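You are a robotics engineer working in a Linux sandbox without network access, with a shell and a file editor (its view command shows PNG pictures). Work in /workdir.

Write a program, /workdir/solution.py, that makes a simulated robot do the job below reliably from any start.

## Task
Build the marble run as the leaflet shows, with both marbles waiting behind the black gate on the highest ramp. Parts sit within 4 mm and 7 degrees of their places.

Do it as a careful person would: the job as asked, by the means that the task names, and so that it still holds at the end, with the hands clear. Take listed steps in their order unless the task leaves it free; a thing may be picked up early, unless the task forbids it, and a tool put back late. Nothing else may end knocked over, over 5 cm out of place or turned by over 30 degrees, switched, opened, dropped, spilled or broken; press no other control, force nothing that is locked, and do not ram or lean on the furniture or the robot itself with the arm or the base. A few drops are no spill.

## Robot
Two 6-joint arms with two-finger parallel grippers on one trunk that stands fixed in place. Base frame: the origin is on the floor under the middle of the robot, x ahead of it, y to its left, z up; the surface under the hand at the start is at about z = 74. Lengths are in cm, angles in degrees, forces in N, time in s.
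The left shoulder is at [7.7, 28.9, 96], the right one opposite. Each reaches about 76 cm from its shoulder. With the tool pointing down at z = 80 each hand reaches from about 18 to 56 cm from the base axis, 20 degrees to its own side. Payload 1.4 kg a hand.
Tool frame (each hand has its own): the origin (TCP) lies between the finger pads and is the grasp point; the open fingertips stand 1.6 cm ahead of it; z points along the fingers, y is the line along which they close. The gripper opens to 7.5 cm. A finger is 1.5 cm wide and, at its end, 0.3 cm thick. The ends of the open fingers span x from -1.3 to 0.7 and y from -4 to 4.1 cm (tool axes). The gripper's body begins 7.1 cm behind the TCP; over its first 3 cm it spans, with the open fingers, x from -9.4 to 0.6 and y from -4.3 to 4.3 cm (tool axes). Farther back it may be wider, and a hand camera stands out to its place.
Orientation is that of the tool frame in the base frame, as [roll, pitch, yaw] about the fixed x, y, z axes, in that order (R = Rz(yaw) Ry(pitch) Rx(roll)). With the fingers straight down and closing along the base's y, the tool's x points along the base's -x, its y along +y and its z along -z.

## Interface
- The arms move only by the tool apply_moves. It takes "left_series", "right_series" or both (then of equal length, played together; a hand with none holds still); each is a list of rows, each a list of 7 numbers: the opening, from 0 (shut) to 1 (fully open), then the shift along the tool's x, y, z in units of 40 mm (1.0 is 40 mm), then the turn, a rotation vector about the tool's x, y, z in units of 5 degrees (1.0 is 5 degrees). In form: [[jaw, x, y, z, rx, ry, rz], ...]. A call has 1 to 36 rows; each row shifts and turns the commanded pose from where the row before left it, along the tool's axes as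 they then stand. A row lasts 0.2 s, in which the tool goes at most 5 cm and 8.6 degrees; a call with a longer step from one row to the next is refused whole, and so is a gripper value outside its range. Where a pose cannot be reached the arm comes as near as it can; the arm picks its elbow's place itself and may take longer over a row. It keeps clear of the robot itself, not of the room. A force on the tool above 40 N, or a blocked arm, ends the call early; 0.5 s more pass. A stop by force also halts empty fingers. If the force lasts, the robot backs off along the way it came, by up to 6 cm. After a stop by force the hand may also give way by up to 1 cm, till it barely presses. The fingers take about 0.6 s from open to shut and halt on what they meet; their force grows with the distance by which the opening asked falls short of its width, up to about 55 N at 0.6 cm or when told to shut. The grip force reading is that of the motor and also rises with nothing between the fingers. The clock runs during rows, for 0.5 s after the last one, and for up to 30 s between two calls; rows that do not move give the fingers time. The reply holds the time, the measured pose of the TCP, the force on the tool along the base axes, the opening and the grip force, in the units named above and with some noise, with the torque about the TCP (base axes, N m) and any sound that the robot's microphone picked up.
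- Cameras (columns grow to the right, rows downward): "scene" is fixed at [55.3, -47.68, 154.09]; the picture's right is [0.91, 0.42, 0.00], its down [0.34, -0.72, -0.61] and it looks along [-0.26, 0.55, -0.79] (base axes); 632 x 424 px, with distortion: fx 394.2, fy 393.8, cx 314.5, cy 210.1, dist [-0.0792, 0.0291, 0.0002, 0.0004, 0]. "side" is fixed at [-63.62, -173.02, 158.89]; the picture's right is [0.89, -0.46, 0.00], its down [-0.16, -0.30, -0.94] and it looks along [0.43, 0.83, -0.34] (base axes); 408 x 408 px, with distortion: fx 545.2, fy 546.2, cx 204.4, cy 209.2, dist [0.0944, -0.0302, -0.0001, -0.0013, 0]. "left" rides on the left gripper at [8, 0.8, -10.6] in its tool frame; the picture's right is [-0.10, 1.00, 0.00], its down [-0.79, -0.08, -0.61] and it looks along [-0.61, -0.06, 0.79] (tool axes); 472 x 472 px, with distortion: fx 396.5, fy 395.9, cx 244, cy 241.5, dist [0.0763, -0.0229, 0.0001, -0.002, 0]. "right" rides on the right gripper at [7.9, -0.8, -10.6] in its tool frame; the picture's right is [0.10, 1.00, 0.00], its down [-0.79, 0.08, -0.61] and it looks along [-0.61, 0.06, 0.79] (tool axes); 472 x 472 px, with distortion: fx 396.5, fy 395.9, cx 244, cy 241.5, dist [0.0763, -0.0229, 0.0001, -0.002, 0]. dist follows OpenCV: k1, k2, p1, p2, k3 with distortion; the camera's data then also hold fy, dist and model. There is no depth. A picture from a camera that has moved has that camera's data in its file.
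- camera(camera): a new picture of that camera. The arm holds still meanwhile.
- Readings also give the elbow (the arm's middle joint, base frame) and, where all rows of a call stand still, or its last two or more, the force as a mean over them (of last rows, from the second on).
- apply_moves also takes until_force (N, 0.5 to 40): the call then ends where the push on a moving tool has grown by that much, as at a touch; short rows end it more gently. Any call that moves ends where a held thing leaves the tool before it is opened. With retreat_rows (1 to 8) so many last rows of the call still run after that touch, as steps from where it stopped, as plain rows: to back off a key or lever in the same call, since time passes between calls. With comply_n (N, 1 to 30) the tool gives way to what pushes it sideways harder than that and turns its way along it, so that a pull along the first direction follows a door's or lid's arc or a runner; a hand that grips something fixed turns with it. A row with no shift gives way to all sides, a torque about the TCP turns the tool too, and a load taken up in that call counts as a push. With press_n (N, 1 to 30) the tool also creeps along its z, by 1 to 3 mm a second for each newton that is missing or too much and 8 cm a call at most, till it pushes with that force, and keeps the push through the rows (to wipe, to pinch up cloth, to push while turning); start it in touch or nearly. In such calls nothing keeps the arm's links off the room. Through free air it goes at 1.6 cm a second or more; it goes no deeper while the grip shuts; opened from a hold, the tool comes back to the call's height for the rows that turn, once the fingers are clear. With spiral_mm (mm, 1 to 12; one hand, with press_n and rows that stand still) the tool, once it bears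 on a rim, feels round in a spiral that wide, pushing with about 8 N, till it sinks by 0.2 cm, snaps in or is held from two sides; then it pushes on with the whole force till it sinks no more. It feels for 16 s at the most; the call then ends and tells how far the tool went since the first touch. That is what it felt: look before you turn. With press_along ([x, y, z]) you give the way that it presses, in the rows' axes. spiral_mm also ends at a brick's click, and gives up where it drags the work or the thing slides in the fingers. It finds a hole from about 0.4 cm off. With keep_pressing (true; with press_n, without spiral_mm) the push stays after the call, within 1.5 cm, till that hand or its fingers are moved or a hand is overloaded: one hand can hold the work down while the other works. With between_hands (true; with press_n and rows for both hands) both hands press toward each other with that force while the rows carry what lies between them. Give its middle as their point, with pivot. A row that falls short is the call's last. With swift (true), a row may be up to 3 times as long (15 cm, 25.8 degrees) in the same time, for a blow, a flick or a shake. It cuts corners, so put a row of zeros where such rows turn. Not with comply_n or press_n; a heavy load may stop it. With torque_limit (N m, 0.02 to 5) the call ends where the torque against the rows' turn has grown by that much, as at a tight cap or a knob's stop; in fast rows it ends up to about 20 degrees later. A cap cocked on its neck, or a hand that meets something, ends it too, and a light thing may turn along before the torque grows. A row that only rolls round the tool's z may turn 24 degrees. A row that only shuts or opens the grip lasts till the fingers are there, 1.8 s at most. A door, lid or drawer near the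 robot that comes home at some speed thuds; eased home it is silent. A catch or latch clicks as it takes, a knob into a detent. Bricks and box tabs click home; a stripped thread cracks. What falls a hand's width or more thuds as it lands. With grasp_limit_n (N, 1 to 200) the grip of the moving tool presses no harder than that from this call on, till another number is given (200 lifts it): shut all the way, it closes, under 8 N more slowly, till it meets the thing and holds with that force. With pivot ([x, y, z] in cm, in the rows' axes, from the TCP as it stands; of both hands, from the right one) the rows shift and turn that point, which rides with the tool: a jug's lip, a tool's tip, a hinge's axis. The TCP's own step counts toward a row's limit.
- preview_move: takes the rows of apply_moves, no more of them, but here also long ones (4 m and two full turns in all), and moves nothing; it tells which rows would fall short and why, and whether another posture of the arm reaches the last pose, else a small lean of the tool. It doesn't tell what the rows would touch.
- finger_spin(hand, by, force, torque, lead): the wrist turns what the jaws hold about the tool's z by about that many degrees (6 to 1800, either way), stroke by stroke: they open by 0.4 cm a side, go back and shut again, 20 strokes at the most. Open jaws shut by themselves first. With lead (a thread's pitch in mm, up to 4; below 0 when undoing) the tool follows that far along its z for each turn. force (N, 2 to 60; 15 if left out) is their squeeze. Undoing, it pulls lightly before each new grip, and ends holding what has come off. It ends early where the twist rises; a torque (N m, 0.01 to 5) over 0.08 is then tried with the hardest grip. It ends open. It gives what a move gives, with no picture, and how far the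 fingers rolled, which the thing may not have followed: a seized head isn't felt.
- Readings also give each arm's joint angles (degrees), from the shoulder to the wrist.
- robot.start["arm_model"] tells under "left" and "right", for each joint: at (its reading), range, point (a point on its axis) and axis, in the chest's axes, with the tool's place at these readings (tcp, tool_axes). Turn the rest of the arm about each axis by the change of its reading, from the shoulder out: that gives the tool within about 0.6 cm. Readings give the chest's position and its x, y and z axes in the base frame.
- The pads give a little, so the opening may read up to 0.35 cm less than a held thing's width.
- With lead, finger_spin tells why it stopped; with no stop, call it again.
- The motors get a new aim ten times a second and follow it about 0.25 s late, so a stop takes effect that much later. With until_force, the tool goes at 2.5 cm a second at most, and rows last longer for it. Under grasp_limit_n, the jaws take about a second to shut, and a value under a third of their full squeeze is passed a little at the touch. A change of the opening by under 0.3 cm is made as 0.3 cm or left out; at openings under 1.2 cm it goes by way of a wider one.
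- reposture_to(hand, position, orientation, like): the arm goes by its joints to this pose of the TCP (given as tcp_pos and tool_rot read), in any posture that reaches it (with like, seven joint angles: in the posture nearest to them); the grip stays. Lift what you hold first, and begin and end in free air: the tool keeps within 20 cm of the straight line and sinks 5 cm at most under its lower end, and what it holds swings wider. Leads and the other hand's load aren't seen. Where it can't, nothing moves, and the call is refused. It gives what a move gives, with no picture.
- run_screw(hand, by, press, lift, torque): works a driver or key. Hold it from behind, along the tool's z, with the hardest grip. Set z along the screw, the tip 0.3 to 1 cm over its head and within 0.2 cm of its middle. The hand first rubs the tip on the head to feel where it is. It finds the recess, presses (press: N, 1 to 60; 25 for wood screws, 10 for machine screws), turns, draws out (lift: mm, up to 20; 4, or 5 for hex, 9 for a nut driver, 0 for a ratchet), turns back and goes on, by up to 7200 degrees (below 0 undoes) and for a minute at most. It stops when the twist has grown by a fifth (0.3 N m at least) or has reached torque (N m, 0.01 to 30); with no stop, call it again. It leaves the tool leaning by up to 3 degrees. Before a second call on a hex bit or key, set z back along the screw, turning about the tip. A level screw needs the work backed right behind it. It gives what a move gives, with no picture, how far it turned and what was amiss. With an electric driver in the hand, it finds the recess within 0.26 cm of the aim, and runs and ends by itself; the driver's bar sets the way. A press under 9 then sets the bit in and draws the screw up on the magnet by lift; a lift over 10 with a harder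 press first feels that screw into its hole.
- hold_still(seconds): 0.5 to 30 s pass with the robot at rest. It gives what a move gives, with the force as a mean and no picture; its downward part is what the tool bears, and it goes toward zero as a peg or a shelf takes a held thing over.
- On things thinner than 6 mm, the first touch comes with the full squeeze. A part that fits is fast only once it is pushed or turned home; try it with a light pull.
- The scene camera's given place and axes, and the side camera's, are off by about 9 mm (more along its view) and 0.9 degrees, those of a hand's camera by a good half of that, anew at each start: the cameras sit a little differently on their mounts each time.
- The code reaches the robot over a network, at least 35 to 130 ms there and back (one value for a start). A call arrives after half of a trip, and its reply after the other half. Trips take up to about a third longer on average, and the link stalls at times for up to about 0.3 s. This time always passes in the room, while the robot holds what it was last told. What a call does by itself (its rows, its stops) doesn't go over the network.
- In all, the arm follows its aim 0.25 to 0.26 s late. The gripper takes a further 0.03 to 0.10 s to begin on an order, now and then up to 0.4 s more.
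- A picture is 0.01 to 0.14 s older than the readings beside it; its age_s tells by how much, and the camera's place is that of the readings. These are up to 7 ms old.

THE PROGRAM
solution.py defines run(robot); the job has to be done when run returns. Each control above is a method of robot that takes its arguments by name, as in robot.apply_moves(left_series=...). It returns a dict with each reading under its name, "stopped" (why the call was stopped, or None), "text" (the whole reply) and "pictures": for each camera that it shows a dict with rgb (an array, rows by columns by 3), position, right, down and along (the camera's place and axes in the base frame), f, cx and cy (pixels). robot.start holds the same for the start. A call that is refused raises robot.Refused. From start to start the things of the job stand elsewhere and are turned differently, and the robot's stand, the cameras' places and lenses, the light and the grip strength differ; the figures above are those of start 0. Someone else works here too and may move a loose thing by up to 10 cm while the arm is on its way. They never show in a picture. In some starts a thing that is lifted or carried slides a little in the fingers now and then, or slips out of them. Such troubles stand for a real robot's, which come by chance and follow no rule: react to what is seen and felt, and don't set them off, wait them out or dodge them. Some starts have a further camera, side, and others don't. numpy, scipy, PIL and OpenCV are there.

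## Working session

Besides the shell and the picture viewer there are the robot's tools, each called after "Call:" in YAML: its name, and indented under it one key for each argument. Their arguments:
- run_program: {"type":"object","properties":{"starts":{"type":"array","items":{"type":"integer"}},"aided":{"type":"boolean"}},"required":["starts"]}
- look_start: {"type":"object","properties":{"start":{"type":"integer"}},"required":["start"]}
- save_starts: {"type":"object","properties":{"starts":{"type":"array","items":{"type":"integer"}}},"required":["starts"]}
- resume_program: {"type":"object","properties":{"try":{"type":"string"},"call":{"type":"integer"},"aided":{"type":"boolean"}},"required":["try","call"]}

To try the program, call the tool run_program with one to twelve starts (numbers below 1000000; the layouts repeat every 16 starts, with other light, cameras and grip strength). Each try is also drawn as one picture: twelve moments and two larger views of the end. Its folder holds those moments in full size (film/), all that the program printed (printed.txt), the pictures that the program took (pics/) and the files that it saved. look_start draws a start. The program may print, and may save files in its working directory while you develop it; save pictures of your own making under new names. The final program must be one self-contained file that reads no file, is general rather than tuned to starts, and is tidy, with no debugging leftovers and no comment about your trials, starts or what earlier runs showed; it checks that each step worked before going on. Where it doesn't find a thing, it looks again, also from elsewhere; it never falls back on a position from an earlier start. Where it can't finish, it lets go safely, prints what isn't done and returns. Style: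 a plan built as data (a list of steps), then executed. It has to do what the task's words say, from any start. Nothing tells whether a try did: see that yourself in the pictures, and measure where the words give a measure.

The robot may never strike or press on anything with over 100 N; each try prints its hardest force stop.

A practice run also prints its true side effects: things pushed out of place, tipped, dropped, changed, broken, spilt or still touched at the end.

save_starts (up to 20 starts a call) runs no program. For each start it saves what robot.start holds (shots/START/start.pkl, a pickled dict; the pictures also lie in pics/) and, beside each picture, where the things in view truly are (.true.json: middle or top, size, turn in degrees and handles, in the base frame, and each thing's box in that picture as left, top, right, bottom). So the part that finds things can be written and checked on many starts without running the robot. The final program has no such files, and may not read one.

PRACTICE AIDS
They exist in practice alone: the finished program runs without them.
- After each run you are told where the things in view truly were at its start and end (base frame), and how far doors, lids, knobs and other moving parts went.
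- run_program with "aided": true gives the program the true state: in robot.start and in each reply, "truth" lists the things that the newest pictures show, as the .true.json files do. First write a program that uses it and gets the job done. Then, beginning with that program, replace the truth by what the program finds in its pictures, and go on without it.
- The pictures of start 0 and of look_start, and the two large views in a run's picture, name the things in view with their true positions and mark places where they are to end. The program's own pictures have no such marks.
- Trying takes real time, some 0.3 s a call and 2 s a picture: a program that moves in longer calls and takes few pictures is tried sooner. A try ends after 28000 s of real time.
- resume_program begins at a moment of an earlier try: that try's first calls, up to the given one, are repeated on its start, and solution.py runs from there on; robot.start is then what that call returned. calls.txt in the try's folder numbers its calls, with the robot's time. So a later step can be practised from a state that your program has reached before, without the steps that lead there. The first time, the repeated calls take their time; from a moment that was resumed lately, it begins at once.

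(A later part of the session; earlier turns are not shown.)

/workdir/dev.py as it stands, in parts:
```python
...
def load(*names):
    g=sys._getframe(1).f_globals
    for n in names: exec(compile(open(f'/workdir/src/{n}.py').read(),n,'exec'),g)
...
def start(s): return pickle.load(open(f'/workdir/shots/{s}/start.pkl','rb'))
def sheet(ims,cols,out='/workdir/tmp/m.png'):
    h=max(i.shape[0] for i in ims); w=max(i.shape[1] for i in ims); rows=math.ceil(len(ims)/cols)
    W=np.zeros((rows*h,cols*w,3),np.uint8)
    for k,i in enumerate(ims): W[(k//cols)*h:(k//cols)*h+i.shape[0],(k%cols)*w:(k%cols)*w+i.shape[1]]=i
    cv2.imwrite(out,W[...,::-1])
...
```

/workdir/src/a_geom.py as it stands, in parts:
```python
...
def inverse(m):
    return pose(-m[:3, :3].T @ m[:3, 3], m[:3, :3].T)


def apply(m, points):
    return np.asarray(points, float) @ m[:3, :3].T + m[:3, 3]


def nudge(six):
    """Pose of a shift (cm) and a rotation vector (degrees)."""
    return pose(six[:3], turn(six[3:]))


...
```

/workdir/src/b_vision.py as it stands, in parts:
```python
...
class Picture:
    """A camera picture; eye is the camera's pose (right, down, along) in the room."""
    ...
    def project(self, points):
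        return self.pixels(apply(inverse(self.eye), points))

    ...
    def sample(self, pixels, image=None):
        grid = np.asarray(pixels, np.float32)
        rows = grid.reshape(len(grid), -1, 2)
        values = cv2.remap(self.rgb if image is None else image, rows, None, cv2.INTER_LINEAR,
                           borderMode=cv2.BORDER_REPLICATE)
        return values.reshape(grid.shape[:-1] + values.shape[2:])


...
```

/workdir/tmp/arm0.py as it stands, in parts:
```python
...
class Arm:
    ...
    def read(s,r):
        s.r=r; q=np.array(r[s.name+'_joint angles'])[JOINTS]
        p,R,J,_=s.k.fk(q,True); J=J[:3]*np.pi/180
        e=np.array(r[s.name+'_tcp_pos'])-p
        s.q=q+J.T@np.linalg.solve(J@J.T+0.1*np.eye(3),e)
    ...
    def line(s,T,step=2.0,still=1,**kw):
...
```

```bash
cd /workdir && cat tmp/arm0.py tmp/shapefit.py tmp/r1.py tmp/b1.py tmp/e1.py mont.py
```

```text
import pickle,time
JOINTS=[0,1,3,4,5,6]
DOWN=np.diag([-1.,1,-1])
class Arm:
    def __init__(s,robot,name,off,flex):
        s.robot,s.name=robot,name; d=robot.start
        s.k=Kin(d['arm_model'][name],np.array(d['chest position']))
        s.off=np.array(off,float); s.flex=np.array(flex,float); s.jaw=1.0
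        s.band=np.array([[-.47,-2,-.9,-.8,-.75,-.8],[.47,1.3,.8,.8,.75,.8]])
        s.read(d); s.aim=s.q.copy(); s.cmd=pose(*s.k.fk(s.q)); s.rec=[]
    def read(s,r):
        s.r=r; q=np.array(r[s.name+'_joint angles'])[JOINTS]
        p,R,J,_=s.k.fk(q,True); J=J[:3]*np.pi/180
        e=np.array(r[s.name+'_tcp_pos'])-p
        s.q=q+J.T@np.linalg.solve(J@J.T+0.1*np.eye(3),e)
    def grav(s,q):
        p,R,J,P=s.k.fk(q,True); A=J[3:].T
        masses=[(1,(P[1]+P[2])/2,1.0),(2,(P[2]+P[3])/2,1.0),(3,P[4],0.4),(4,P[5],0.4),(5,p+R@[-4,0,-9],0.7)]
        return np.array([sum(m*9.81*A[j]@np.cross((c-P[j])/100,[0,0,-1]) for i,c,m in masses if i>=j) for j in range(6)])
    def tool(s,q=None):
        q=s.q if q is None else q
        return pose(*s.k.fk(q+s.off+s.flex*s.grav(q)))
    def solve(s,T,seed=None):
        sg=1 if s.name=='left' else -1
        j1=-sg*np.degrees(np.arctan2(T[1,3]-30*sg,T[0,3]-6))
        for q0 in ([seed] if seed is not None else [[j1,30,80,60,90,j6] for j6 in (0,-90,90)]):
            q,e=s.k.ik(T[:3,3],T[:3,:3],q0)
            q=q-s.off-s.flex*s.grav(q)
            if e<0.01 and s.k.margin(q)>2: return q
        return None
    def sync(s):
        T=pose(*s.k.fk(s.q))
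        s.aim=s.q.copy(); s.cmd=T
        s.read(s.robot.reposture_to(hand=s.name,position=T[:3,3].tolist(),orientation=Rotation.from_matrix(T[:3,:3]).as_euler('xyz',degrees=True).tolist(),like=np.insert(s.q,2,0).tolist()))
    def play(s,aims,still=1,**kw):
        rows=[]
        for a in aims:
            n=1
            while True:
                Ts=[s.cmd]+[pose(*s.k.fk(s.aim+(a-s.aim)*(i+1)/n)) for i in range(n)]
                ds=[six_of(inverse(A)@B) for A,B in zip(Ts,Ts[1:])]
                if max(np.linalg.norm(d[:3]) for d in ds)<4 and max(np.linalg.norm(d[3:]) for d in ds)<8: break
                n+=1
            rows+=[[s.jaw,*(d[:3]/4).tolist(),*(d[3:]/5).tolist()] for d in ds]
            s.cmd=Ts[-1]; s.aim=a.copy()
        rows+=[[s.jaw,0,0,0,0,0,0]]*still
        while rows:
            r=s.robot.apply_moves(**{s.name+'_series':rows[:36]},**kw); rows=rows[36:]; s.read(r)
            ex=[l for l in r['text'].split('\n') if not any(l.startswith(k) for k in ('t:','left_','right_','chest','left joints','right joints'))]
            if ex or r['stopped']: print('  !',r['stopped'],ex)
        s.rec.append((s.aim.copy(),s.q.copy(),r['t']))
    def follow(s,qs,still=1,**kw):
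        at=s.q.copy(); aim=s.aim.copy(); aims=[]; run=np.zeros(6)
        for q in qs:
            d=q-at; mv=np.abs(d)>0.04
            aim=np.where(mv,q+np.where(d>0,s.band[1],s.band[0]),aim); at=np.where(mv,q,at)
            run=np.where(mv,np.where(run*d>0,run+d,d),run)
            aims.append(aim)
        s.play(aims,still,**kw)
        for j in range(6):
            if abs(run[j])>1.0: i=int(run[j]>0); s.band[i,j]+=0.4*(np.clip(s.aim[j]-s.q[j],-3.5,3.5)-s.band[i,j])
    def line(s,T,step=2.0,still=1,**kw):
        A=s.tool(); d=T[:3,3]-A[:3,3]; w=turn_of(T[:3,:3]@A[:3,:3].T)
        n=int(max(1,np.ceil(np.linalg.norm(d)/step),np.ceil(np.linalg.norm(w)/(3*step))))
        qs=[];q=s.q
        for i in range(1,n+1):
            q=s.solve(pose(A[:3,3]+d*i/n,turn(w*i/n)@A[:3,:3]),q)
            if q is None: print('no line',T[:3,3]); return False
            qs.append(q)
        s.follow(qs,still,**kw); return True
    def swing(s,T):
        q=s.solve(T)
        if q is None: print('no ik',T[:3,3]); return False
        s.follow([q]); return True
    def err(s,T):
        A=s.tool(); return np.r_[A[:3,3]-T[:3,3],turn_of(A[:3,:3]@T[:3,:3].T)].round(2)
    def grip(s,j,**kw):
        s.jaw=j; s.play([],still=4,**kw); return s.r[s.name+'_grip_width']
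LOG=[]
def snap(robot,arms,c,tag=''):
    r=robot.camera(camera=c); LOG.append((tag,c,r['pictures'][c],{a.name:(a.q.copy(),a.aim.copy(),a.tool(),a.r[a.name+'_grip_width']) for a in arms},r.get('truth')))
    return r
def hand(x,y,z,yaw=0,pitch=0,roll=0): return pose((x,y,z),turn((0,0,yaw))@turn((0,-pitch,0))@turn((roll,0,0))@DOWN)
# joint fit of shape parameters and per-picture poses
def locate(shape,pts):
    E=[]
    for k,s in enumerate(shape.solids):
        on=np.abs(s.corners@s.normals.T+s.offsets)<1e-3
        for i,j in itertools.combinations(range(len(s.corners)),2):
            if (on[i]&on[j]).sum()==2: E.append((k,i,j))
    A=np.array([shape.solids[k].corners[i] for k,i,j in E]); B=np.array([shape.solids[k].corners[j] for k,i,j in E])
    t=np.clip(((pts[:,None]-A)*(B-A)).sum(2)/((B-A)**2).sum(1),0,1)
    d=np.linalg.norm(A+t[...,None]*(B-A)-pts[:,None],axis=2); e=d.argmin(1)
    return np.array(E)[e],t[np.arange(len(pts)),e]
def refine(corners,make,P,free,obs,rounds=4,sig=0.3,reach=(5,4,3,3,3,3,3,3)):
    P=dict(P); P0=dict(P)
    for rd in range(rounds):
        sh=make(P); data=[]
        for o in obs:
            pic,seen,hid=o[:3]
            f=Fit([(pic,sh,hid)],lambda x:[seen@nudge(x)],[.15,.15,.15,1,1,1],tries=300); o[1]=f.seen(f.x)[0]
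            if not f.trace(reach[rd]): continue
            ol=f.outlines[0]; near=f.nearness(np.zeros(6),reach[rd]/2); k=near.argmax(1); w=near.max(1)
            off=f.offsets[np.arange(len(k)),k]; ok=w>0.3
            e,t=locate(sh,ol.points[ok]); data.append((o,e,t,(ol.pixels+off[:,None]*ol.normals)[ok],ol.normals[ok],(w*ol.weights)[ok],f.match))
        def res(x):
            Q=dict(P); Q.update({k:P[k]+x[i] for i,k in enumerate(free)}); C=np.array(corners(Q)); r=[]
            for n,(o,e,t,px,nr,w,_) in enumerate(data):
                pts=C[e[:,0],e[:,1]]*(1-t[:,None])+C[e[:,0],e[:,2]]*t[:,None]
                r.append(((o[0].pixels(apply(o[1]@nudge(x[len(free)+6*n:len(free)+6*n+6]),pts))-px)*nr).sum(1)*w)
            return np.r_[np.concatenate(r),[(Q[k]-P0[k])/sig for k in free]]
        s=optimize.least_squares(res,np.zeros(len(free)+6*len(data)),loss='cauchy',f_scale=0.5,max_nfev=8)
        for i,k in enumerate(free): P[k]+=s.x[i]
        for n,d in enumerate(data): d[0][1]=d[0][1]@nudge(s.x[len(free)+6*n:len(free)+6*n+6])
        print({k:round(float(P[k]),3) for k in free},np.round([d[-1] for d in data],2))
    return P
import sys; sys.path.insert(0,'/workdir')
from dev import *
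load('a_geom','b_vision'); exec(open('tmp/shapefit.py').read())
P=dict(slope=8,z0=2.45,hi=-7.05,lo=5.4,w=1.9,t=0.3,fl=0.3,h=1.6,g=3.2,gl=4.25,rib=3.15,gap=0.55,rw=0.2,rd=0.2,rh=1.6,c=1.45,shear=0.0,et=0.3,eh=1.6)
def corners(p):
    F=pose((0,0,p['z0']),turn((0,p['slope'],0))); F[:3,:3]=F[:3,:3]@np.array([[1,0,p['shear']],[0,1,0],[0,0,1]])
    w,t=p['w'],p['t']
    B=[((p['hi'],p['lo']),(-w,w),(0,p['fl'])),((p['hi'],p['lo']),(w-t,w),(0,p['h'])),((p['hi'],p['lo']),(-w,t-w),(0,p['h'])),
       ((p['hi'],p['hi']+p['gl']),(-w,t-w),(0,p['g'])),((p['hi'],p['hi']+p['et']),(-w,w),(0,p['h']))]
    for sx in (-1,1):
        for sy in (-1,1):
            B.append(((p['rib']+sx*p['gap']/2,p['rib']+sx*(p['gap']/2+p['rw'])),(sy*(w-t),sy*(w-t-p['rd'])),(p['fl'],p['rh'])))
    C=[apply(F,np.array(list(itertools.product(*b)),float)) for b in B]
    c=p['c']; K=np.array(list(itertools.product((-c,c),(-c,c),(0,1))),float); K[:,2]*=p['z0']-K[:,0]*math.tan(math.radians(p['slope']))
    return C+[K]
def make(p): return Shape([Solid(c) for c in corners(p)],'')
sh=make(P); print(len(sh.rows))
obs=[];ims=[]
# picture poses from readings with a 4 degree pitch guess
L=pickle.load(open('runs/006_start0/log.pkl','rb'))
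W=flat(43.7,23.7,74.9,-68)@pose((0.6,0,0))
for tag,c,r,rd in L:
    if c!='left': continue
    p=Picture(r['pictures'][c]); p.eye[:3,:3]=turn((-0.3,-4.3,-2))@p.eye[:3,:3]
    E=inverse(p.eye)@W
    if E[2,3]>26: continue
    f=Fit([(p,sh,[])],lambda x:[E@nudge(x)],[.8,.8,.6,1.5,1.5,2],tries=4000); print(round(f.match,2),f.count,f.x)
    obs.append([p,f.seen(f.x)[0],[]]); ims+=draw(f,2,True,pad=10)
L=pickle.load(open('runs/008_start0/log.pkl','rb'))
G=inverse(pose((36.1-.25,26.6-.04,79.8-.27),turn((0,0,-71))@np.diag([-1.,1,-1])))@flat(36.1,26.6,75.2,-71)@pose((0.6,0,0))
for tag,c,d,arms,_ in L:
    if tag=='show' and c=='right':
        p=Picture(d); p.eye=arms['right'][2]@nudge(np.array([7.91,-0.84,-10.69,-30.59,-27.76,80.99]))@nudge(np.array([-0.42,-0.11,-0.28,-0.03,-0.46,-0.22]))
        E=inverse(p.eye)@arms['left'][2]@G
        f=Fit([(p,sh,[])],lambda x:[E@nudge(x)],[.8,.8,.8,2,2,2],tries=4000); print(round(f.match,2),f.count,f.x)
        obs.append([p,f.seen(f.x)[0],[]]); ims+=draw(f,2,True,pad=10)

free=['slope','z0','hi','lo','t','fl','h','g','gl','rib','gap','rw','rd','rh','c','et','shear']
P=refine(corners,make,P,free,obs,rounds=6)
C=np.concatenate(corners(P)); print(C.min(0),C.max(0),C.max(0)-C.min(0),(C.max(0)+C.min(0))/2)
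sh=make(P); ims=[]
for p,E,h in obs:
    f=Fit([(p,sh,[])],lambda x:[E@nudge(x)],[.1,.1,.1,1,1,1],tries=0); ims+=draw(f,3,True,pad=6)
sheet([ims[1][:400],ims[0][:400],ims[10]],1)

pickle.dump([(o[0].__dict__,o[1]) for o in obs],open('tmp/robs.pkl','wb'))
import sys; sys.path.insert(0,'/workdir')
from dev import *
load('a_geom','b_vision')
SO={'blue':(6,-1),'green':(-1,-6),'yellow':(-6,1),'red':(1,6)}
def base():
    s=Shape([block((-10,10),(-10,10),(-3,0))],'wood',0.5)
    s.step=0.25
    for n,(x,y) in SO.items():
        t=Shape([block((x-1.5,x+1.5),(y-1.5,y+1.5),(-0.5,0.02))],n)
        k=t.rows[:,0,2]>0.01
        s.add_samples(t.rows[k],0,n)
    return s
B=base(); W=flat(41.3,-2.3,77,-94)
L=pickle.load(open('runs/007_start0/log.pkl','rb'))
out=[];ims=[]
for tag,c,r,rd in L:
    if c=='scene': continue
    p=Picture(r['pictures'][c]); t0=time.time()
    # drop finger pixels crudely
    E=inverse(p.eye)
    f=Fit([(p,B,[])],lambda x:[E@W@nudge(x)],[1.2,1.2,0.8,2.5,2.5,2.5],tries=3000)
    eye=W@inverse(f.seen(f.x)[0])
    out.append((c,p.eye,eye,rd,f.match,f.x))
    d=eye@inverse(p.eye)
    print(c,f'{f.match:.2f} {f.count} {time.time()-t0:.2f}s',(eye[:3,3]-p.eye[:3,3]),turn_of(d[:3,:3]),np.sqrt(np.diag(f.cover)))
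    ims+=draw(f,1)
pickle.dump(out,open('tmp/b1.pkl','wb'))
sheet(ims[::8],3)
import sys; sys.path.insert(0,'/workdir')
from dev import *
from kin import Kin
load('a_geom','b_vision')
d=start(0); out=pickle.load(open('tmp/b1.pkl','rb'))
def tool(rd,h): return pose(rd[h+'_tcp_pos'],Rotation.from_euler('xyz',rd[h+'_tool_rot'],degrees=True).as_matrix())
for h in ('right','left'):
    k=Kin(d['arm_model'][h],np.array(d['chest position']))
    D=[o for o in out if o[0]==h and o[4]>0.45]
    ms=np.array([six_of(inverse(tool(o[3],h))@o[1]) for o in D]); print('mount',ms.mean(0).round(3),ms.std(0))
    M=nudge(ms.mean(0))
    Q=[np.array(o[3][h+'_joint angles'])[Kin.J] for o in D]
    def grav(q):
        p,R,J,P=k.fk(q,True); A=J[3:].T
        masses=[(1,(P[1]+P[2])/2,1.0),(2,(P[2]+P[3])/2,1.0),(3,P[4],0.4),(4,P[5],0.4),(5,p+R@[-4,0,-9],0.7)]
        return np.array([sum(m*9.81*A[j]@np.cross((c-P[j])/100,[0,0,-1]) for i,c,m in masses if i>=j) for j in range(6)])
    G=[grav(q) for q in Q]
    def res(x,mode):
        r=[]
        for o,q,g in zip(D,Q,G):
            dq=x[:6]+(x[12:18]*g if mode>=1 else 0)+(x[18:24]*np.tanh(g/0.03) if mode>=2 else 0)
            p0,R0=k.fk(q);p,R=k.fk(q+dq)
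            E=pose(p,R)@inverse(pose(p0,R0))@o[1]@nudge(x[6:12])
            E=flat(41.3,-2.3,0)@flat(0,0,0,x[24])@flat(-41.3,2.3,0)@E
            # compare at TCP
            e=inverse(o[2]@inverse(M))@(E@inverse(M))
            r.append(np.r_[e[:3,3]/0.05,turn_of(e[:3,:3])/0.2])
        return np.r_[np.ravel(r),x[:6]/2,x[6:9]/0.4,x[9:12]/0.5,x[12:18]/1,x[18:24]/1,x[24]/0.3]
    for mode in (0,1,2):
        s=optimize.least_squares(res,np.zeros(25),args=(mode,))
        r=s.fun[:6*len(D)].reshape(-1,6)*[.05,.05,.05,.2,.2,.2]
        print(h,mode,'rms',r.std(0),'off',s.x[:6],'mount',s.x[6:12],'\n    flex',s.x[12:18],'play',s.x[18:24],s.x[24:])
    print(np.c_[np.array(G),r])
import sys,cv2,numpy as np,math
# usage: mont.py out cols scale files...
out=sys.argv[1]; cols=int(sys.argv[2]); sc=float(sys.argv[3]); fs=sys.argv[4:]
ims=[]
for f in fs:
    crop=None
    if '@' in f:
        f,c=f.split('@'); crop=list(map(int,c.split(',')))
    im=cv2.imread(f)
    if 'left' in f.split('/')[-1] or 'right' in f.split('/')[-1]:
        if not f.endswith('_u.png') and '--norot' not in sys.argv: im=im[::-1,::-1]
    if crop: im=im[crop[1]:crop[3],crop[0]:crop[2]]
    im=cv2.resize(im,None,fx=sc,fy=sc,interpolation=cv2.INTER_CUBIC if sc>1 else cv2.INTER_AREA)
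    cv2.putText(im,f.split('/')[-1][:-4],(3,12),cv2.FONT_HERSHEY_SIMPLEX,0.45,(255,0,255),1)
    ims.append(im)
h=max(i.shape[0] for i in ims); w=max(i.shape[1] for i in ims)
rows=math.ceil(len(ims)/cols)
W=np.zeros((rows*h,cols*w,3),np.uint8)
for k,i in enumerate(ims): W[(k//cols)*h:(k//cols)*h+i.shape[0],(k%cols)*w:(k%cols)*w+i.shape[1]]=i
cv2.imwrite(out,W)
```

View /workdir/start0/pics/000_scene.png

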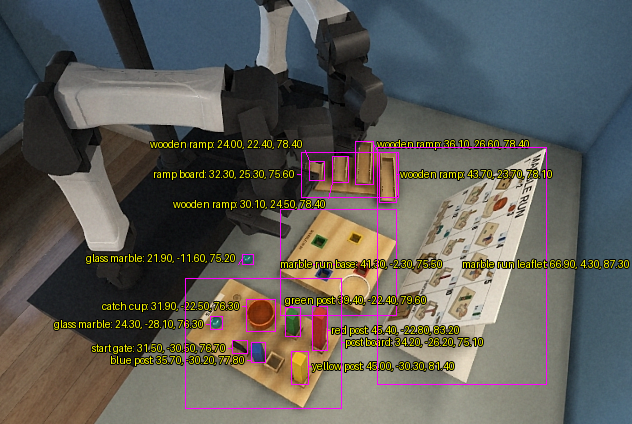

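```bash
cd /workdir && sed -i "s/^P=dict.*/P=dict(slope=8,z0=2.44,hi=-6.95,lo=5.72,w=1.9,t=0.3,fl=0.3,h=1.58,g=3.08,gl=4.35,rib=2.95,gap=0.55,rw=0.2,rd=0.2,rh=1.58,c=1.46,shear=-0.135,et=0.3,eh=1.6)/" tmp/r1.py && time python tmp/r1.py | tail -12
```

```text
0.57 203 [-0.44 -0.57  0.33  0.1   0.57 -0.23]
0.74 423 [-0.56 -0.14  0.59 -1.15  0.42  1.2 ]
0.7 456 [ 0.62 -1.    0.43  1.69  0.45  0.91]
0.65 459 [ 0.94 -1.    0.1   0.86 -0.16  0.26]
0.64 446 [ 0.3  -0.96  0.38  1.67  1.34  0.11]
{'slope': 7.995, 'z0': 2.438, 'hi': -6.968, 'lo': 5.773, 't': 0.3, 'fl': 0.307, 'h': 1.577, 'g': 3.076, 'gl': 4.344, 'rib': 2.883, 'gap': 0.521, 'rw': 0.193, 'rd': 0.231, 'rh': 1.551, 'c': 1.459, 'et': 0.299, 'shear': -0.138} [0.72 0.71 0.63 0.83 0.77 0.75 0.78 0.65 0.71 0.79 0.57 0.74 0.69 0.65 0.64]
{'slope': 7.957, 'z0': 2.434, 'hi': -6.97, 'lo': 5.776, 't': 0.299, 'fl': 0.315, 'h': 1.577, 'g': 3.074, 'gl': 4.344, 'rib': 2.868, 'gap': 0.495, 'rw': 0.201, 'rd': 0.236, 'rh': 1.553, 'c': 1.458, 'et': 0.299, 'shear': -0.139} [0.73 0.73 0.65 0.85 0.78 0.76 0.8  0.69 0.73 0.79 0.56 0.74 0.7  0.66 0.64]
{'slope': 7.967, 'z0': 2.432, 'hi': -6.97, 'lo': 5.776, 't': 0.299, 'fl': 0.318, 'h': 1.577, 'g': 3.074, 'gl': 4.343, 'rib': 2.866, 'gap': 0.491, 'rw': 0.201, 'rd': 0.237, 'rh': 1.556, 'c': 1.458, 'et': 0.3, 'shear': -0.139} [0.73 0.73 0.65 0.86 0.78 0.77 0.8  0.7  0.73 0.79 0.56 0.74 0.7  0.66 0.64]
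{'slope': 7.962, 'z0': 2.432, 'hi': -6.97, 'lo': 5.775, 't': 0.299, 'fl': 0.319, 'h': 1.577, 'g': 3.074, 'gl': 4.342, 'rib': 2.865, 'gap': 0.49, 'rw': 0.201, 'rd': 0.237, 'rh': 1.558, 'c': 1.458, 'et': 0.3, 'shear': -0.139} [0.73 0.73 0.65 0.86 0.79 0.77 0.8  0.7  0.73 0.79 0.56 0.74 0.7  0.66 0.64]
{'slope': 7.961, 'z0': 2.433, 'hi': -6.97, 'lo': 5.775, 't': 0.299, 'fl': 0.32, 'h': 1.577, 'g': 3.074, 'gl': 4.342, 'rib': 2.865, 'gap': 0.491, 'rw': 0.201, 'rd': 0.237, 'rh': 1.558, 'c': 1.458, 'et': 0.3, 'shear': -0.139} [0.74 0.73 0.65 0.86 0.79 0.77 0.8  0.7  0.73 0.79 0.56 0.74 0.7  0.66 0.64]
{'slope': 7.961, 'z0': 2.433, 'hi': -6.97, 'lo': 5.775, 't': 0.299, 'fl': 0.32, 'h': 1.577, 'g': 3.074, 'gl': 4.342, 'rib': 2.865, 'gap': 0.491, 'rw': 0.201, 'rd': 0.237, 'rh': 1.558, 'c': 1.458, 'et': 0.3, 'shear': -0.139} [0.74 0.73 0.65 0.86 0.79 0.77 0.8  0.7  0.73 0.79 0.56 0.74 0.7  0.66 0.64]
[-6.9 -1.9  0. ] [5.72 1.9  6.5 ] [12.62  3.8   6.5 ] [-0.59  0.    3.25]
real	0m18.479s
user	0m27.222s
sys	0m0.587s
```

View /workdir/tmp/m.png

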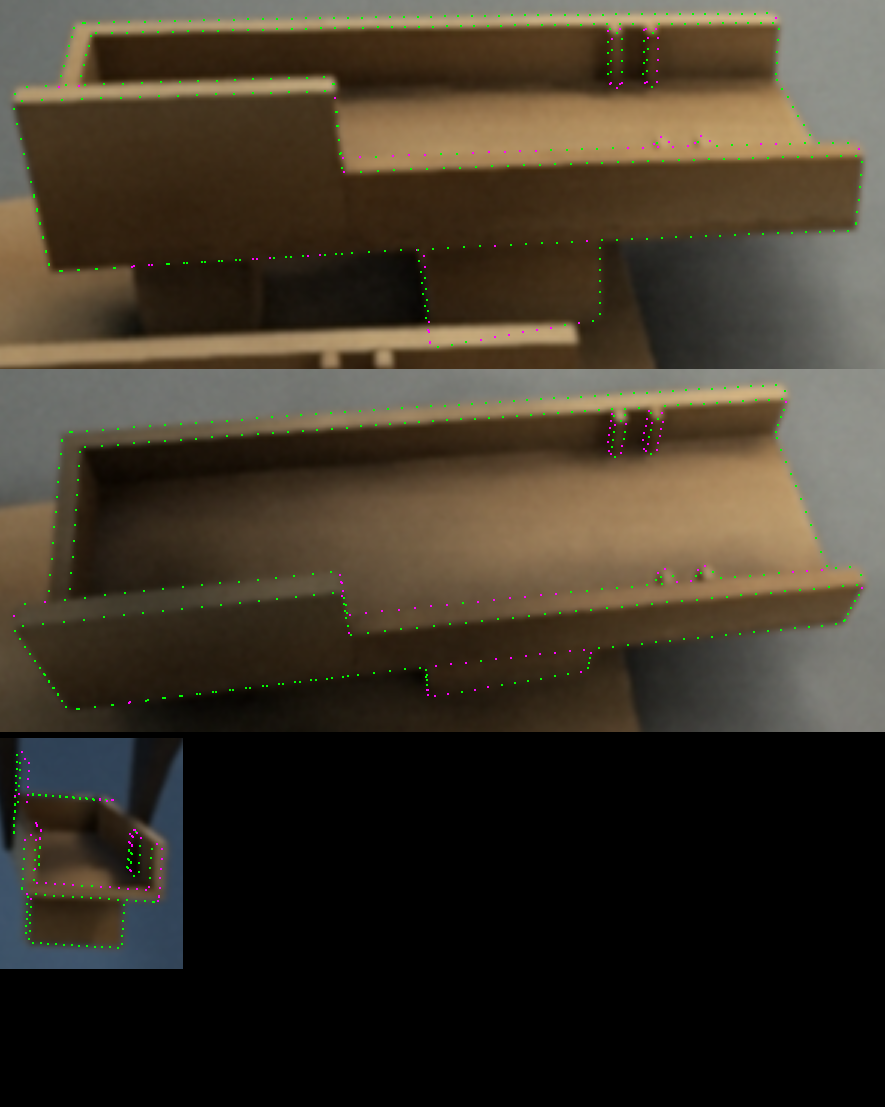

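```bash
cd /workdir
ls runs/006_start0/pics | head -60; python - <<'E'
import pickle
L=pickle.load(open('/workdir/runs/006_start0/log.pkl','rb'))
for i,(tag,c,r,rd) in enumerate(L): print(i,tag,c,rd[c+'_tcp_pos'] if c!='scene' else '',rd[c+'_tool_rot'] if c!='scene' else '')
E
```

```text
000_left.json
000_left.png
000_right.json
000_right.png
000_scene.json
000_scene.png
000_side.json
000_side.png
003_left.json
003_left.png
008_left.json
008_left.png
012_left.json
012_left.png
017_left.json
017_left.png
021_left.json
021_left.png
026_left.json
026_left.png
031_left.json
031_left.png
035_left.json
035_left.png
040_left.json
040_left.png
044_left.json
044_left.png
050_right.json
050_right.png
055_right.json
055_right.png
060_right.json
060_right.png
064_right.json
064_right.png
069_right.json
069_right.png
074_right.json
074_right.png
078_right.json
078_right.png
083_right.json
083_right.png
0  left [43.13, 23.75, 87.13] [179.8, 1.0, -160.3]
1  left [40.01, 22.36, 85.85] [-179.4, 24.6, -161.5]
2  left [20.13, 20.95, 86.68] [-179.4, 19.3, -161.2]
3  left [43.99, 22.64, 87.89] [-179.3, 0.7, -80.6]
4  left [43.45, 26.42, 87.51] [-179.5, -24.0, -79.3]
5  left [43.38, 24.69, 87.86] [-180.0, 1.2, 109.7]
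6  left [42.43, 28.58, 86.53] [179.2, 24.2, 109.8]
7  left [41.73, 30.36, 84.95] [179.7, 34.1, 109.3]
8  left [43.02, 22.55, 87.96] [-179.1, -0.5, -120.4]
9  left [42.74, 24.32, 87.89] [-179.7, 1.0, 150.9]
10  right [37.4, -2.26, 90.37] [179.3, 0.0, -179.4]
11  right [38.54, -1.51, 82.83] [179.3, 1.1, -151.0]
12  right [45.69, -5.74, 82.94] [179.8, 1.2, -151.2]
13  right [31.27, -29.84, 83.09] [179.9, 0.7, 179.8]
14  right [31.22, -29.84, 82.97] [179.6, 0.0, 91.1]
15  right [31.3, -21.85, 83.09] [179.8, 0.4, 179.2]
16  right [31.74, -27.49, 95.61] [180.0, 0.2, 179.3]
17  right [23.83, -24.11, 83.8] [179.8, 0.2, -179.7]
```

```bash
cd /workdir && python - <<'E'
from dev import *
d=start(0)
for h in ('left','right'):
    m=d['arm_model'][h]
    for k,v in m.items(): print(h,k,np.array(v).round(3).tolist())
E
```

```text
left at [32.68, 18.81, 0.0, 86.34, 74.86, 90.86, 32.24]
left range [[-148.0, 173.0], [-88.0, 118.0], [0.0, 0.0], [2.0, 175.0], [-88.0, 88.0], [2.0, 178.0], [-118.0, 118.0]]
left point [[6.0, 30.0, -4.09], [7.68, 28.92, 0.0], [7.68, 28.92, 0.0], [14.85, 24.32, 24.99], [36.07, 10.71, 24.38], [39.39, 8.58, 16.98], [36.1, 10.75, 13.45]]
left axis [[0.0, 0.0, -1.0], [0.54, 0.842, 0.0], [0.0, 0.0, 0.0], [0.54, 0.842, 0.0], [0.54, 0.842, 0.0], [0.842, -0.54, -0.0], [-0.008, -0.013, 1.0]]Traceback (most recent call last):
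  File "<stdin>", line 5, in <module>
numpy._core._exceptions._UFuncOutputCastingError: Cannot cast ufunc 'multiply' output from dtype('float64') to dtype('bool') with casting rule 'same_kind'
```

```bash
cd /workdir && python mont.py tmp/m.png 3 0.9 runs/006_start0/pics/0{55,60,64,69,74,83}_right.png
```

```text
(no output)
```

View /workdir/tmp/m.png

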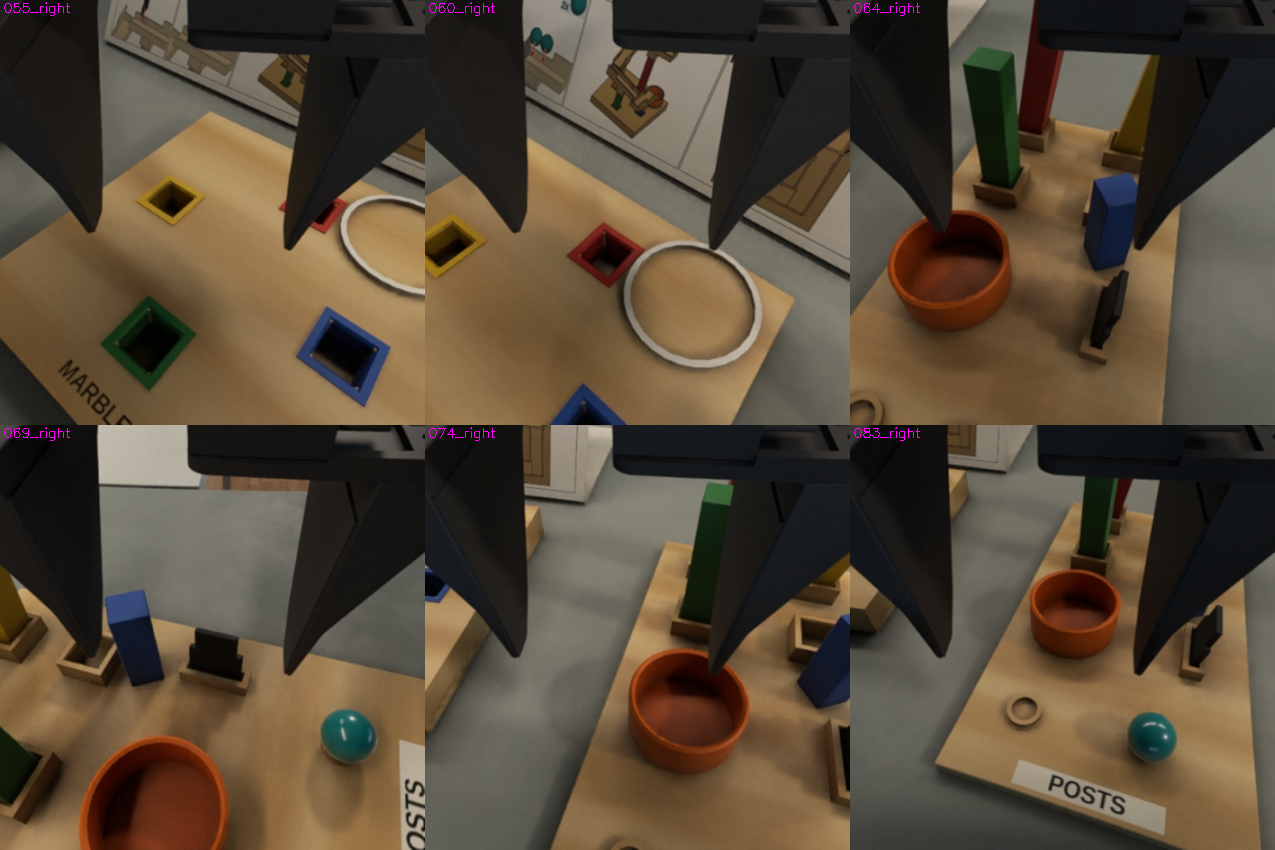

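```bash
cd /workdir && python - <<'E'
from dev import *
d=start(0)
for h in ('left','right'):
    m=d['arm_model'][h]
    for k,v in m.items(): print(h,k,v)
print(d['chest position'],d['chest axes'])
for s in (1,2,3,4,5):
    d=start(s); m=d['arm_model']['left']; print(d['chest position'],d['chest axes'],m['point'][0],d['left_tcp_pos'])
E
```

```text
left at [32.68, 18.81, 0.0, 86.34, 74.86, 90.86, 32.24]
left range [[-148.0, 173.0], [-88.0, 118.0], [0.0, 0.0], [2.0, 175.0], [-88.0, 88.0], [2.0, 178.0], [-118.0, 118.0]]
left point [[6.0, 30.0, -4.09], [7.68, 28.92, 0.0], [7.68, 28.92, 0.0], [14.85, 24.32, 24.99], [36.07, 10.71, 24.38], [39.39, 8.58, 16.98], [36.1, 10.75, 13.45]]
left axis [[0.0, 0.0, -1.0], [0.54, 0.8417, 0.0], [0.0, 0.0, 0.0], [0.54, 0.8417, 0.0], [0.54, 0.8417, 0.0], [0.8417, -0.54, -0.0002], [-0.0079, -0.0127, 0.9999]]
left slides [False, False, False, False, False, False, False]
left tcp [31.8, 10.95, 0.32]
left tool_axes [[-0.9999, 0.0078, -0.0078], [0.0077, 0.9999, 0.0128], [0.0079, 0.0127, -0.9999]]
right at [27.76, 10.47, 0.0, 85.47, 83.83, 89.3, 27.04]
right range [[-148.0, 173.0], [-88.0, 118.0], [0.0, 0.0], [2.0, 175.0], [-88.0, 88.0], [2.0, 178.0], [-118.0, 118.0]]
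right point [[6.0, -30.0, -4.09], [7.77, -29.07, 0.0], [7.77, -29.07, 0.0], [12.01, -26.83, 25.96], [34.13, -15.2, 29.39], [37.65, -13.34, 22.01], [34.15, -15.14, 18.46]]
right axis [[0.0, 0.0, 1.0], [-0.4657, 0.8849, 0.0], [0.0, 0.0, 0.0], [-0.4657, 0.8849, 0.0], [-0.4657, 0.8849, 0.0], [-0.8849, -0.4657, -0.0039], [-0.0022, 0.0127, -0.9999]]
right slides [False, False, False, False, False, False, False]
right tcp [29.72, -15.03, 5.37]
right tool_axes [[-0.9999, -0.0126, 0.0021], [-0.0125, 0.9998, 0.0127], [-0.0022, 0.0127, -0.9999]]
[-0.01, -0.0, 95.98] [[1.0, 0.0004, 0.0], [-0.0004, 1.0, 0.0], [0.0, 0.0, 1.0]]
[0.01, -0.01, 95.99] [[1.0, 0.0, 0.0], [0.0, 1.0, 0.0], [0.0, 0.0, 1.0]] [6.0, 30.0, -4.09] [35.0, 18.39, 96.42]
[0.01, 0.0, 96.0] [[1.0, 0.0004, 0.0], [-0.0004, 1.0, 0.0], [0.0, 0.0, 1.0]] [6.0, 30.0, -4.09] [30.73, 12.62, 99.64]
[0.01, 0.0, 96.0] [[1.0, 0.0, 0.0], [0.0, 1.0, 0.0], [0.0, 0.0, 1.0]] [6.0, 30.0, -4.09] [29.75, 14.72, 96.36]
[0.01, -0.0, 96.0] [[1.0, 0.0, 0.0], [0.0, 1.0, 0.0], [0.0, 0.0, 1.0]] [6.0, 30.0, -4.09] [26.49, 5.76, 96.7]
[0.02, 0.0, 95.99] [[1.0, 0.0, 0.0], [0.0, 1.0, 0.0], [0.0, 0.0, 1.0]] [6.0, 30.0, -4.09] [24.89, 10.81, 101.88]
```

```bash
cd /workdir && python - <<'E'
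from dev import *
L=pickle.load(open('runs/008_start0/log.pkl','rb'))
ims=[]
for i,(tag,c,d,arms,_) in enumerate(L):
    print(i,tag,c,{k:v[3] for k,v in arms.items()})
sel=[i for i,l in enumerate(L) if l[0]=='finger' and l[1]=='right']
ims=[np.clip(L[i][2]['rgb'][::-1,::-1].astype(float)**0.7*5.3,0,255).astype(np.uint8)[:330] for i in (sel[0],sel[3],sel[5])]
sel=[i for i,l in enumerate(L) if l[0]=='show' and l[1]=='right']
ims+=[np.clip(L[i][2]['rgb'][::-1,::-1].astype(float)**0.7*5.3,0,255).astype(np.uint8) for i in sel[:9:4]]
sheet(ims,3)
E
```

```text
0 finger right {'left': 7.5, 'right': 7.5}
1 finger right {'left': 7.5, 'right': 6.0}
2 finger right {'left': 7.5, 'right': 4.5}
3 finger right {'left': 7.5, 'right': 3.01}
4 finger right {'left': 7.5, 'right': 1.5}
5 finger right {'left': 7.5, 'right': 0.0}
6 finger left {'left': 7.5, 'right': 7.5}
7 finger left {'left': 6.0, 'right': 7.5}
8 finger left {'left': 4.5, 'right': 7.5}
9 finger left {'left': 3.01, 'right': 7.5}
10 finger left {'left': 1.5, 'right': 7.5}
11 finger left {'left': 0.0, 'right': 7.5}
12 ramp left {'left': 5.3, 'right': 7.5}
13 ramp left {'left': 5.3, 'right': 7.5}
14 ramp left {'left': 5.3, 'right': 7.5}
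15 held left {'left': 3.7, 'right': 7.5}
16 held left {'left': 3.7, 'right': 7.5}
17 show right {'left': 3.7, 'right': 7.5}
18 show scene {'left': 3.7, 'right': 7.5}
19 held left {'left': 3.7, 'right': 7.5}
20 show right {'left': 3.7, 'right': 7.5}
21 show scene {'left': 3.7, 'right': 7.5}
22 held left {'left': 3.7, 'right': 7.5}
23 show right {'left': 3.7, 'right': 7.5}
24 show scene {'left': 3.7, 'right': 7.5}
25 held left {'left': 3.7, 'right': 7.5}
26 show right {'left': 3.7, 'right': 7.5}
27 show scene {'left': 3.7, 'right': 7.5}
28 held left {'left': 3.7, 'right': 7.5}
29 show right {'left': 3.7, 'right': 7.5}
30 show scene {'left': 3.7, 'right': 7.5}
31 held left {'left': 3.7, 'right': 7.5}
32 show right {'left': 3.7, 'right': 7.5}
33 show scene {'left': 3.7, 'right': 7.5}
34 held left {'left': 3.7, 'right': 7.5}
```

View /workdir/tmp/m.png

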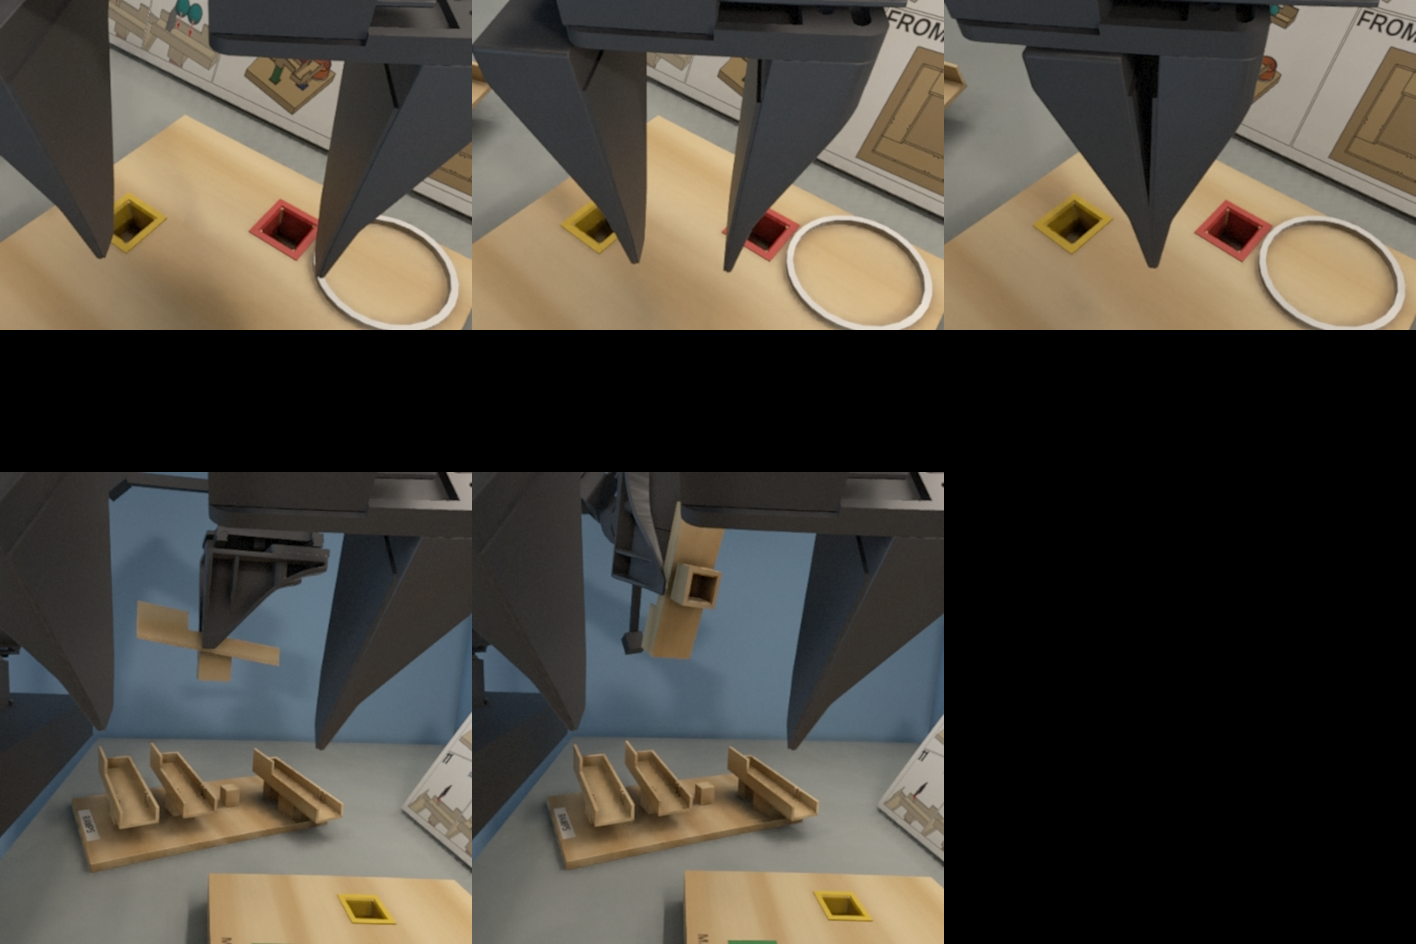

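```bash
cd /workdir && cat > tmp/g1.py <<'E'
import sys; sys.path.insert(0,'/workdir')
from dev import *
load('a_geom','b_vision')
L=pickle.load(open('runs/008_start0/log.pkl','rb'))
NOM={'right':[7.91,-0.84,-10.69,-30.59,-27.76,80.99],'left':[8.0,0.71,-10.62,-28.53,-31.3,91.72]}
MN={'right':[-.42,-.11,-.28,-.03,-.46,-.22],'left':[-.19,.38,-.25,-.36,.32,.49]}
CAM={h:nudge(np.array(NOM[h]))@nudge(np.array(MN[h])) for h in NOM}
# rectify side view onto the plane y=const of the left tool
ims=[]
for i in (17,20,23,26,29,32):
    tag,c,d,arms,_=L[i]
    p=Picture(d); p.eye=arms['right'][2]@CAM['right']; T=arms['left'][2]
    e=apply(inverse(T),p.eye[:3,3]); print(i,e)
    y=1.85*np.sign(e[1])
    k=22; xs=np.arange(-12,12,1/k); zs=np.arange(-22,6,1/k)
    X,Z=np.meshgrid(xs,zs); P=apply(T,np.stack([X,np.full_like(X,y),Z],-1))
    im=np.clip(p.sample(p.project(P))**0.7*5.3,0,255).astype(np.uint8)
    for x in range(-12,12,2): im[:,(x+12)*k][::3]=(0,255,0) if x else (255,0,0)
    for z in range(-22,6,2): im[(z+22)*k][::3]=(0,255,0) if z else (255,0,0)
    if abs(e[1])>20: ims.append(im)
sheet(ims[:2],2)
E
python tmp/g1.py
```

```text
17 [  2.69 -37.71   0.98]
20 [-39.66  -3.36   1.6 ]
23 [ 38.35 -10.75   1.26]
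26 [-22.46 -22.36  22.97]
29 [ -4.93 -15.56  33.37]
32 [ -3.43 -27.83  24.18]
```

View /workdir/tmp/m.png

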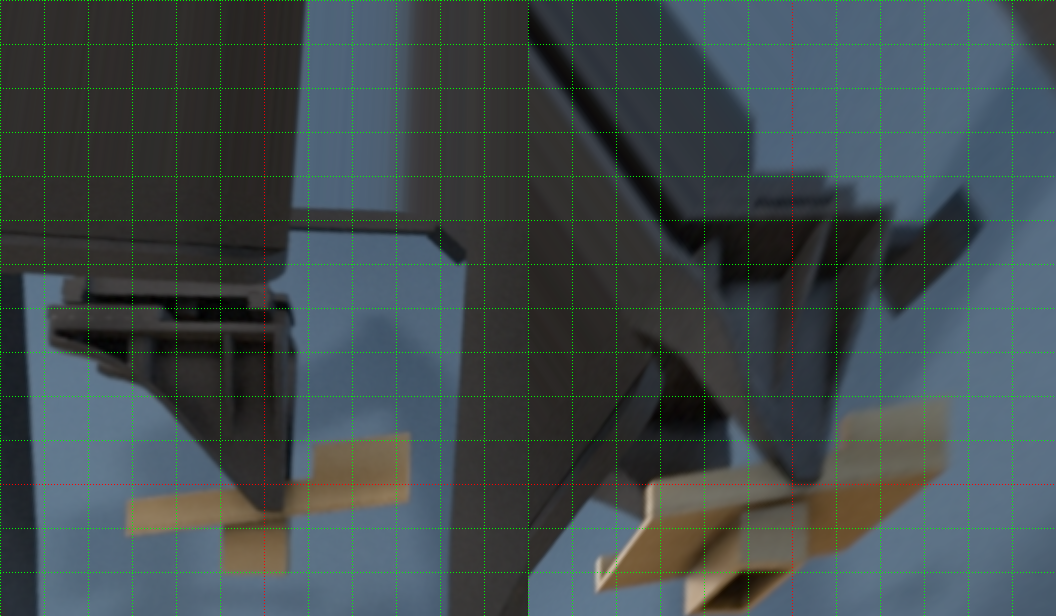

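```bash
cd /workdir && cat > tmp/g2.py <<'E'
import sys; sys.path.insert(0,'/workdir')
from dev import *
load('a_geom','b_vision'); exec(open('tmp/shapefit.py').read())
L=pickle.load(open('runs/008_start0/log.pkl','rb'))
NOM={'right':[7.91,-0.84,-10.69,-30.59,-27.76,80.99],'left':[8.0,0.71,-10.62,-28.53,-31.3,91.72]}
MN={'right':[-.42,-.11,-.28,-.03,-.46,-.22],'left':[-.19,.38,-.25,-.36,.32,.49]}
CAM={h:nudge(np.array(NOM[h]))@nudge(np.array(MN[h])) for h in NOM}
P=dict(zt=1.6,xa=0.5,xb=-0.65,t0=0.25,zk=-0.5,xak=0.6,xbk=-2.45,tk=0.65,zb=-4.0,xab=0.7,xbb=-5.5,tb=2.0,yb=0.0,y0=0.0)
def corners(p,w):
    out=[]
    for s in (1,-1):
        def ring(z,xa,xb,t,y=0): return [(xa,s*(w/2+p['y0']+y),z),(xb,s*(w/2+p['y0']+y),z),(xa,s*(w/2+p['y0']+t),z),(xb,s*(w/2+p['y0']+0.3),z)]
        a=ring(p['zt'],p['xa'],p['xb'],p['t0']); k=ring(p['zk'],p['xak'],p['xbk'],p['tk']); b=ring(p['zb'],p['xab'],p['xbb'],p['tb'],p['yb'])
        out+=[np.array(a+k),np.array(k+b)]
    return out
ims=[]
for tag,c,d,arms,_ in L[:12]:
    if arms[c][3] not in (7.5,3.01,0.0): continue
    p=Picture(d); p.eye=CAM[c]; k=3
    im=cv2.resize(np.clip(p.rgb**0.7*5.3,0,255).astype(np.uint8),None,fx=k,fy=k,interpolation=cv2.INTER_CUBIC)
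    for C in corners(P,arms[c][3]):
        u=(p.project(C)+0.5)*k-0.5
        for i,j in ((0,1),(0,2),(1,3),(2,3),(0,4),(1,5),(2,6),(3,7)): cv2.line(im,tuple(np.rint(u[i]).astype(int)),tuple(np.rint(u[j]).astype(int)),(0,255,0),1)
    im=im[::-1,::-1]
    u=(471-p.project(np.array([0,arms[c][3]/2*(1 if c=='left' else -1),0.])))*k; x=int(u[0]); y=int(u[1])
    ims.append(np.ascontiguousarray(im[y-330:y+130,max(x-220,0):x+220]))
sheet(ims,3)
E
python tmp/g2.py
```

```text
(no output)
```

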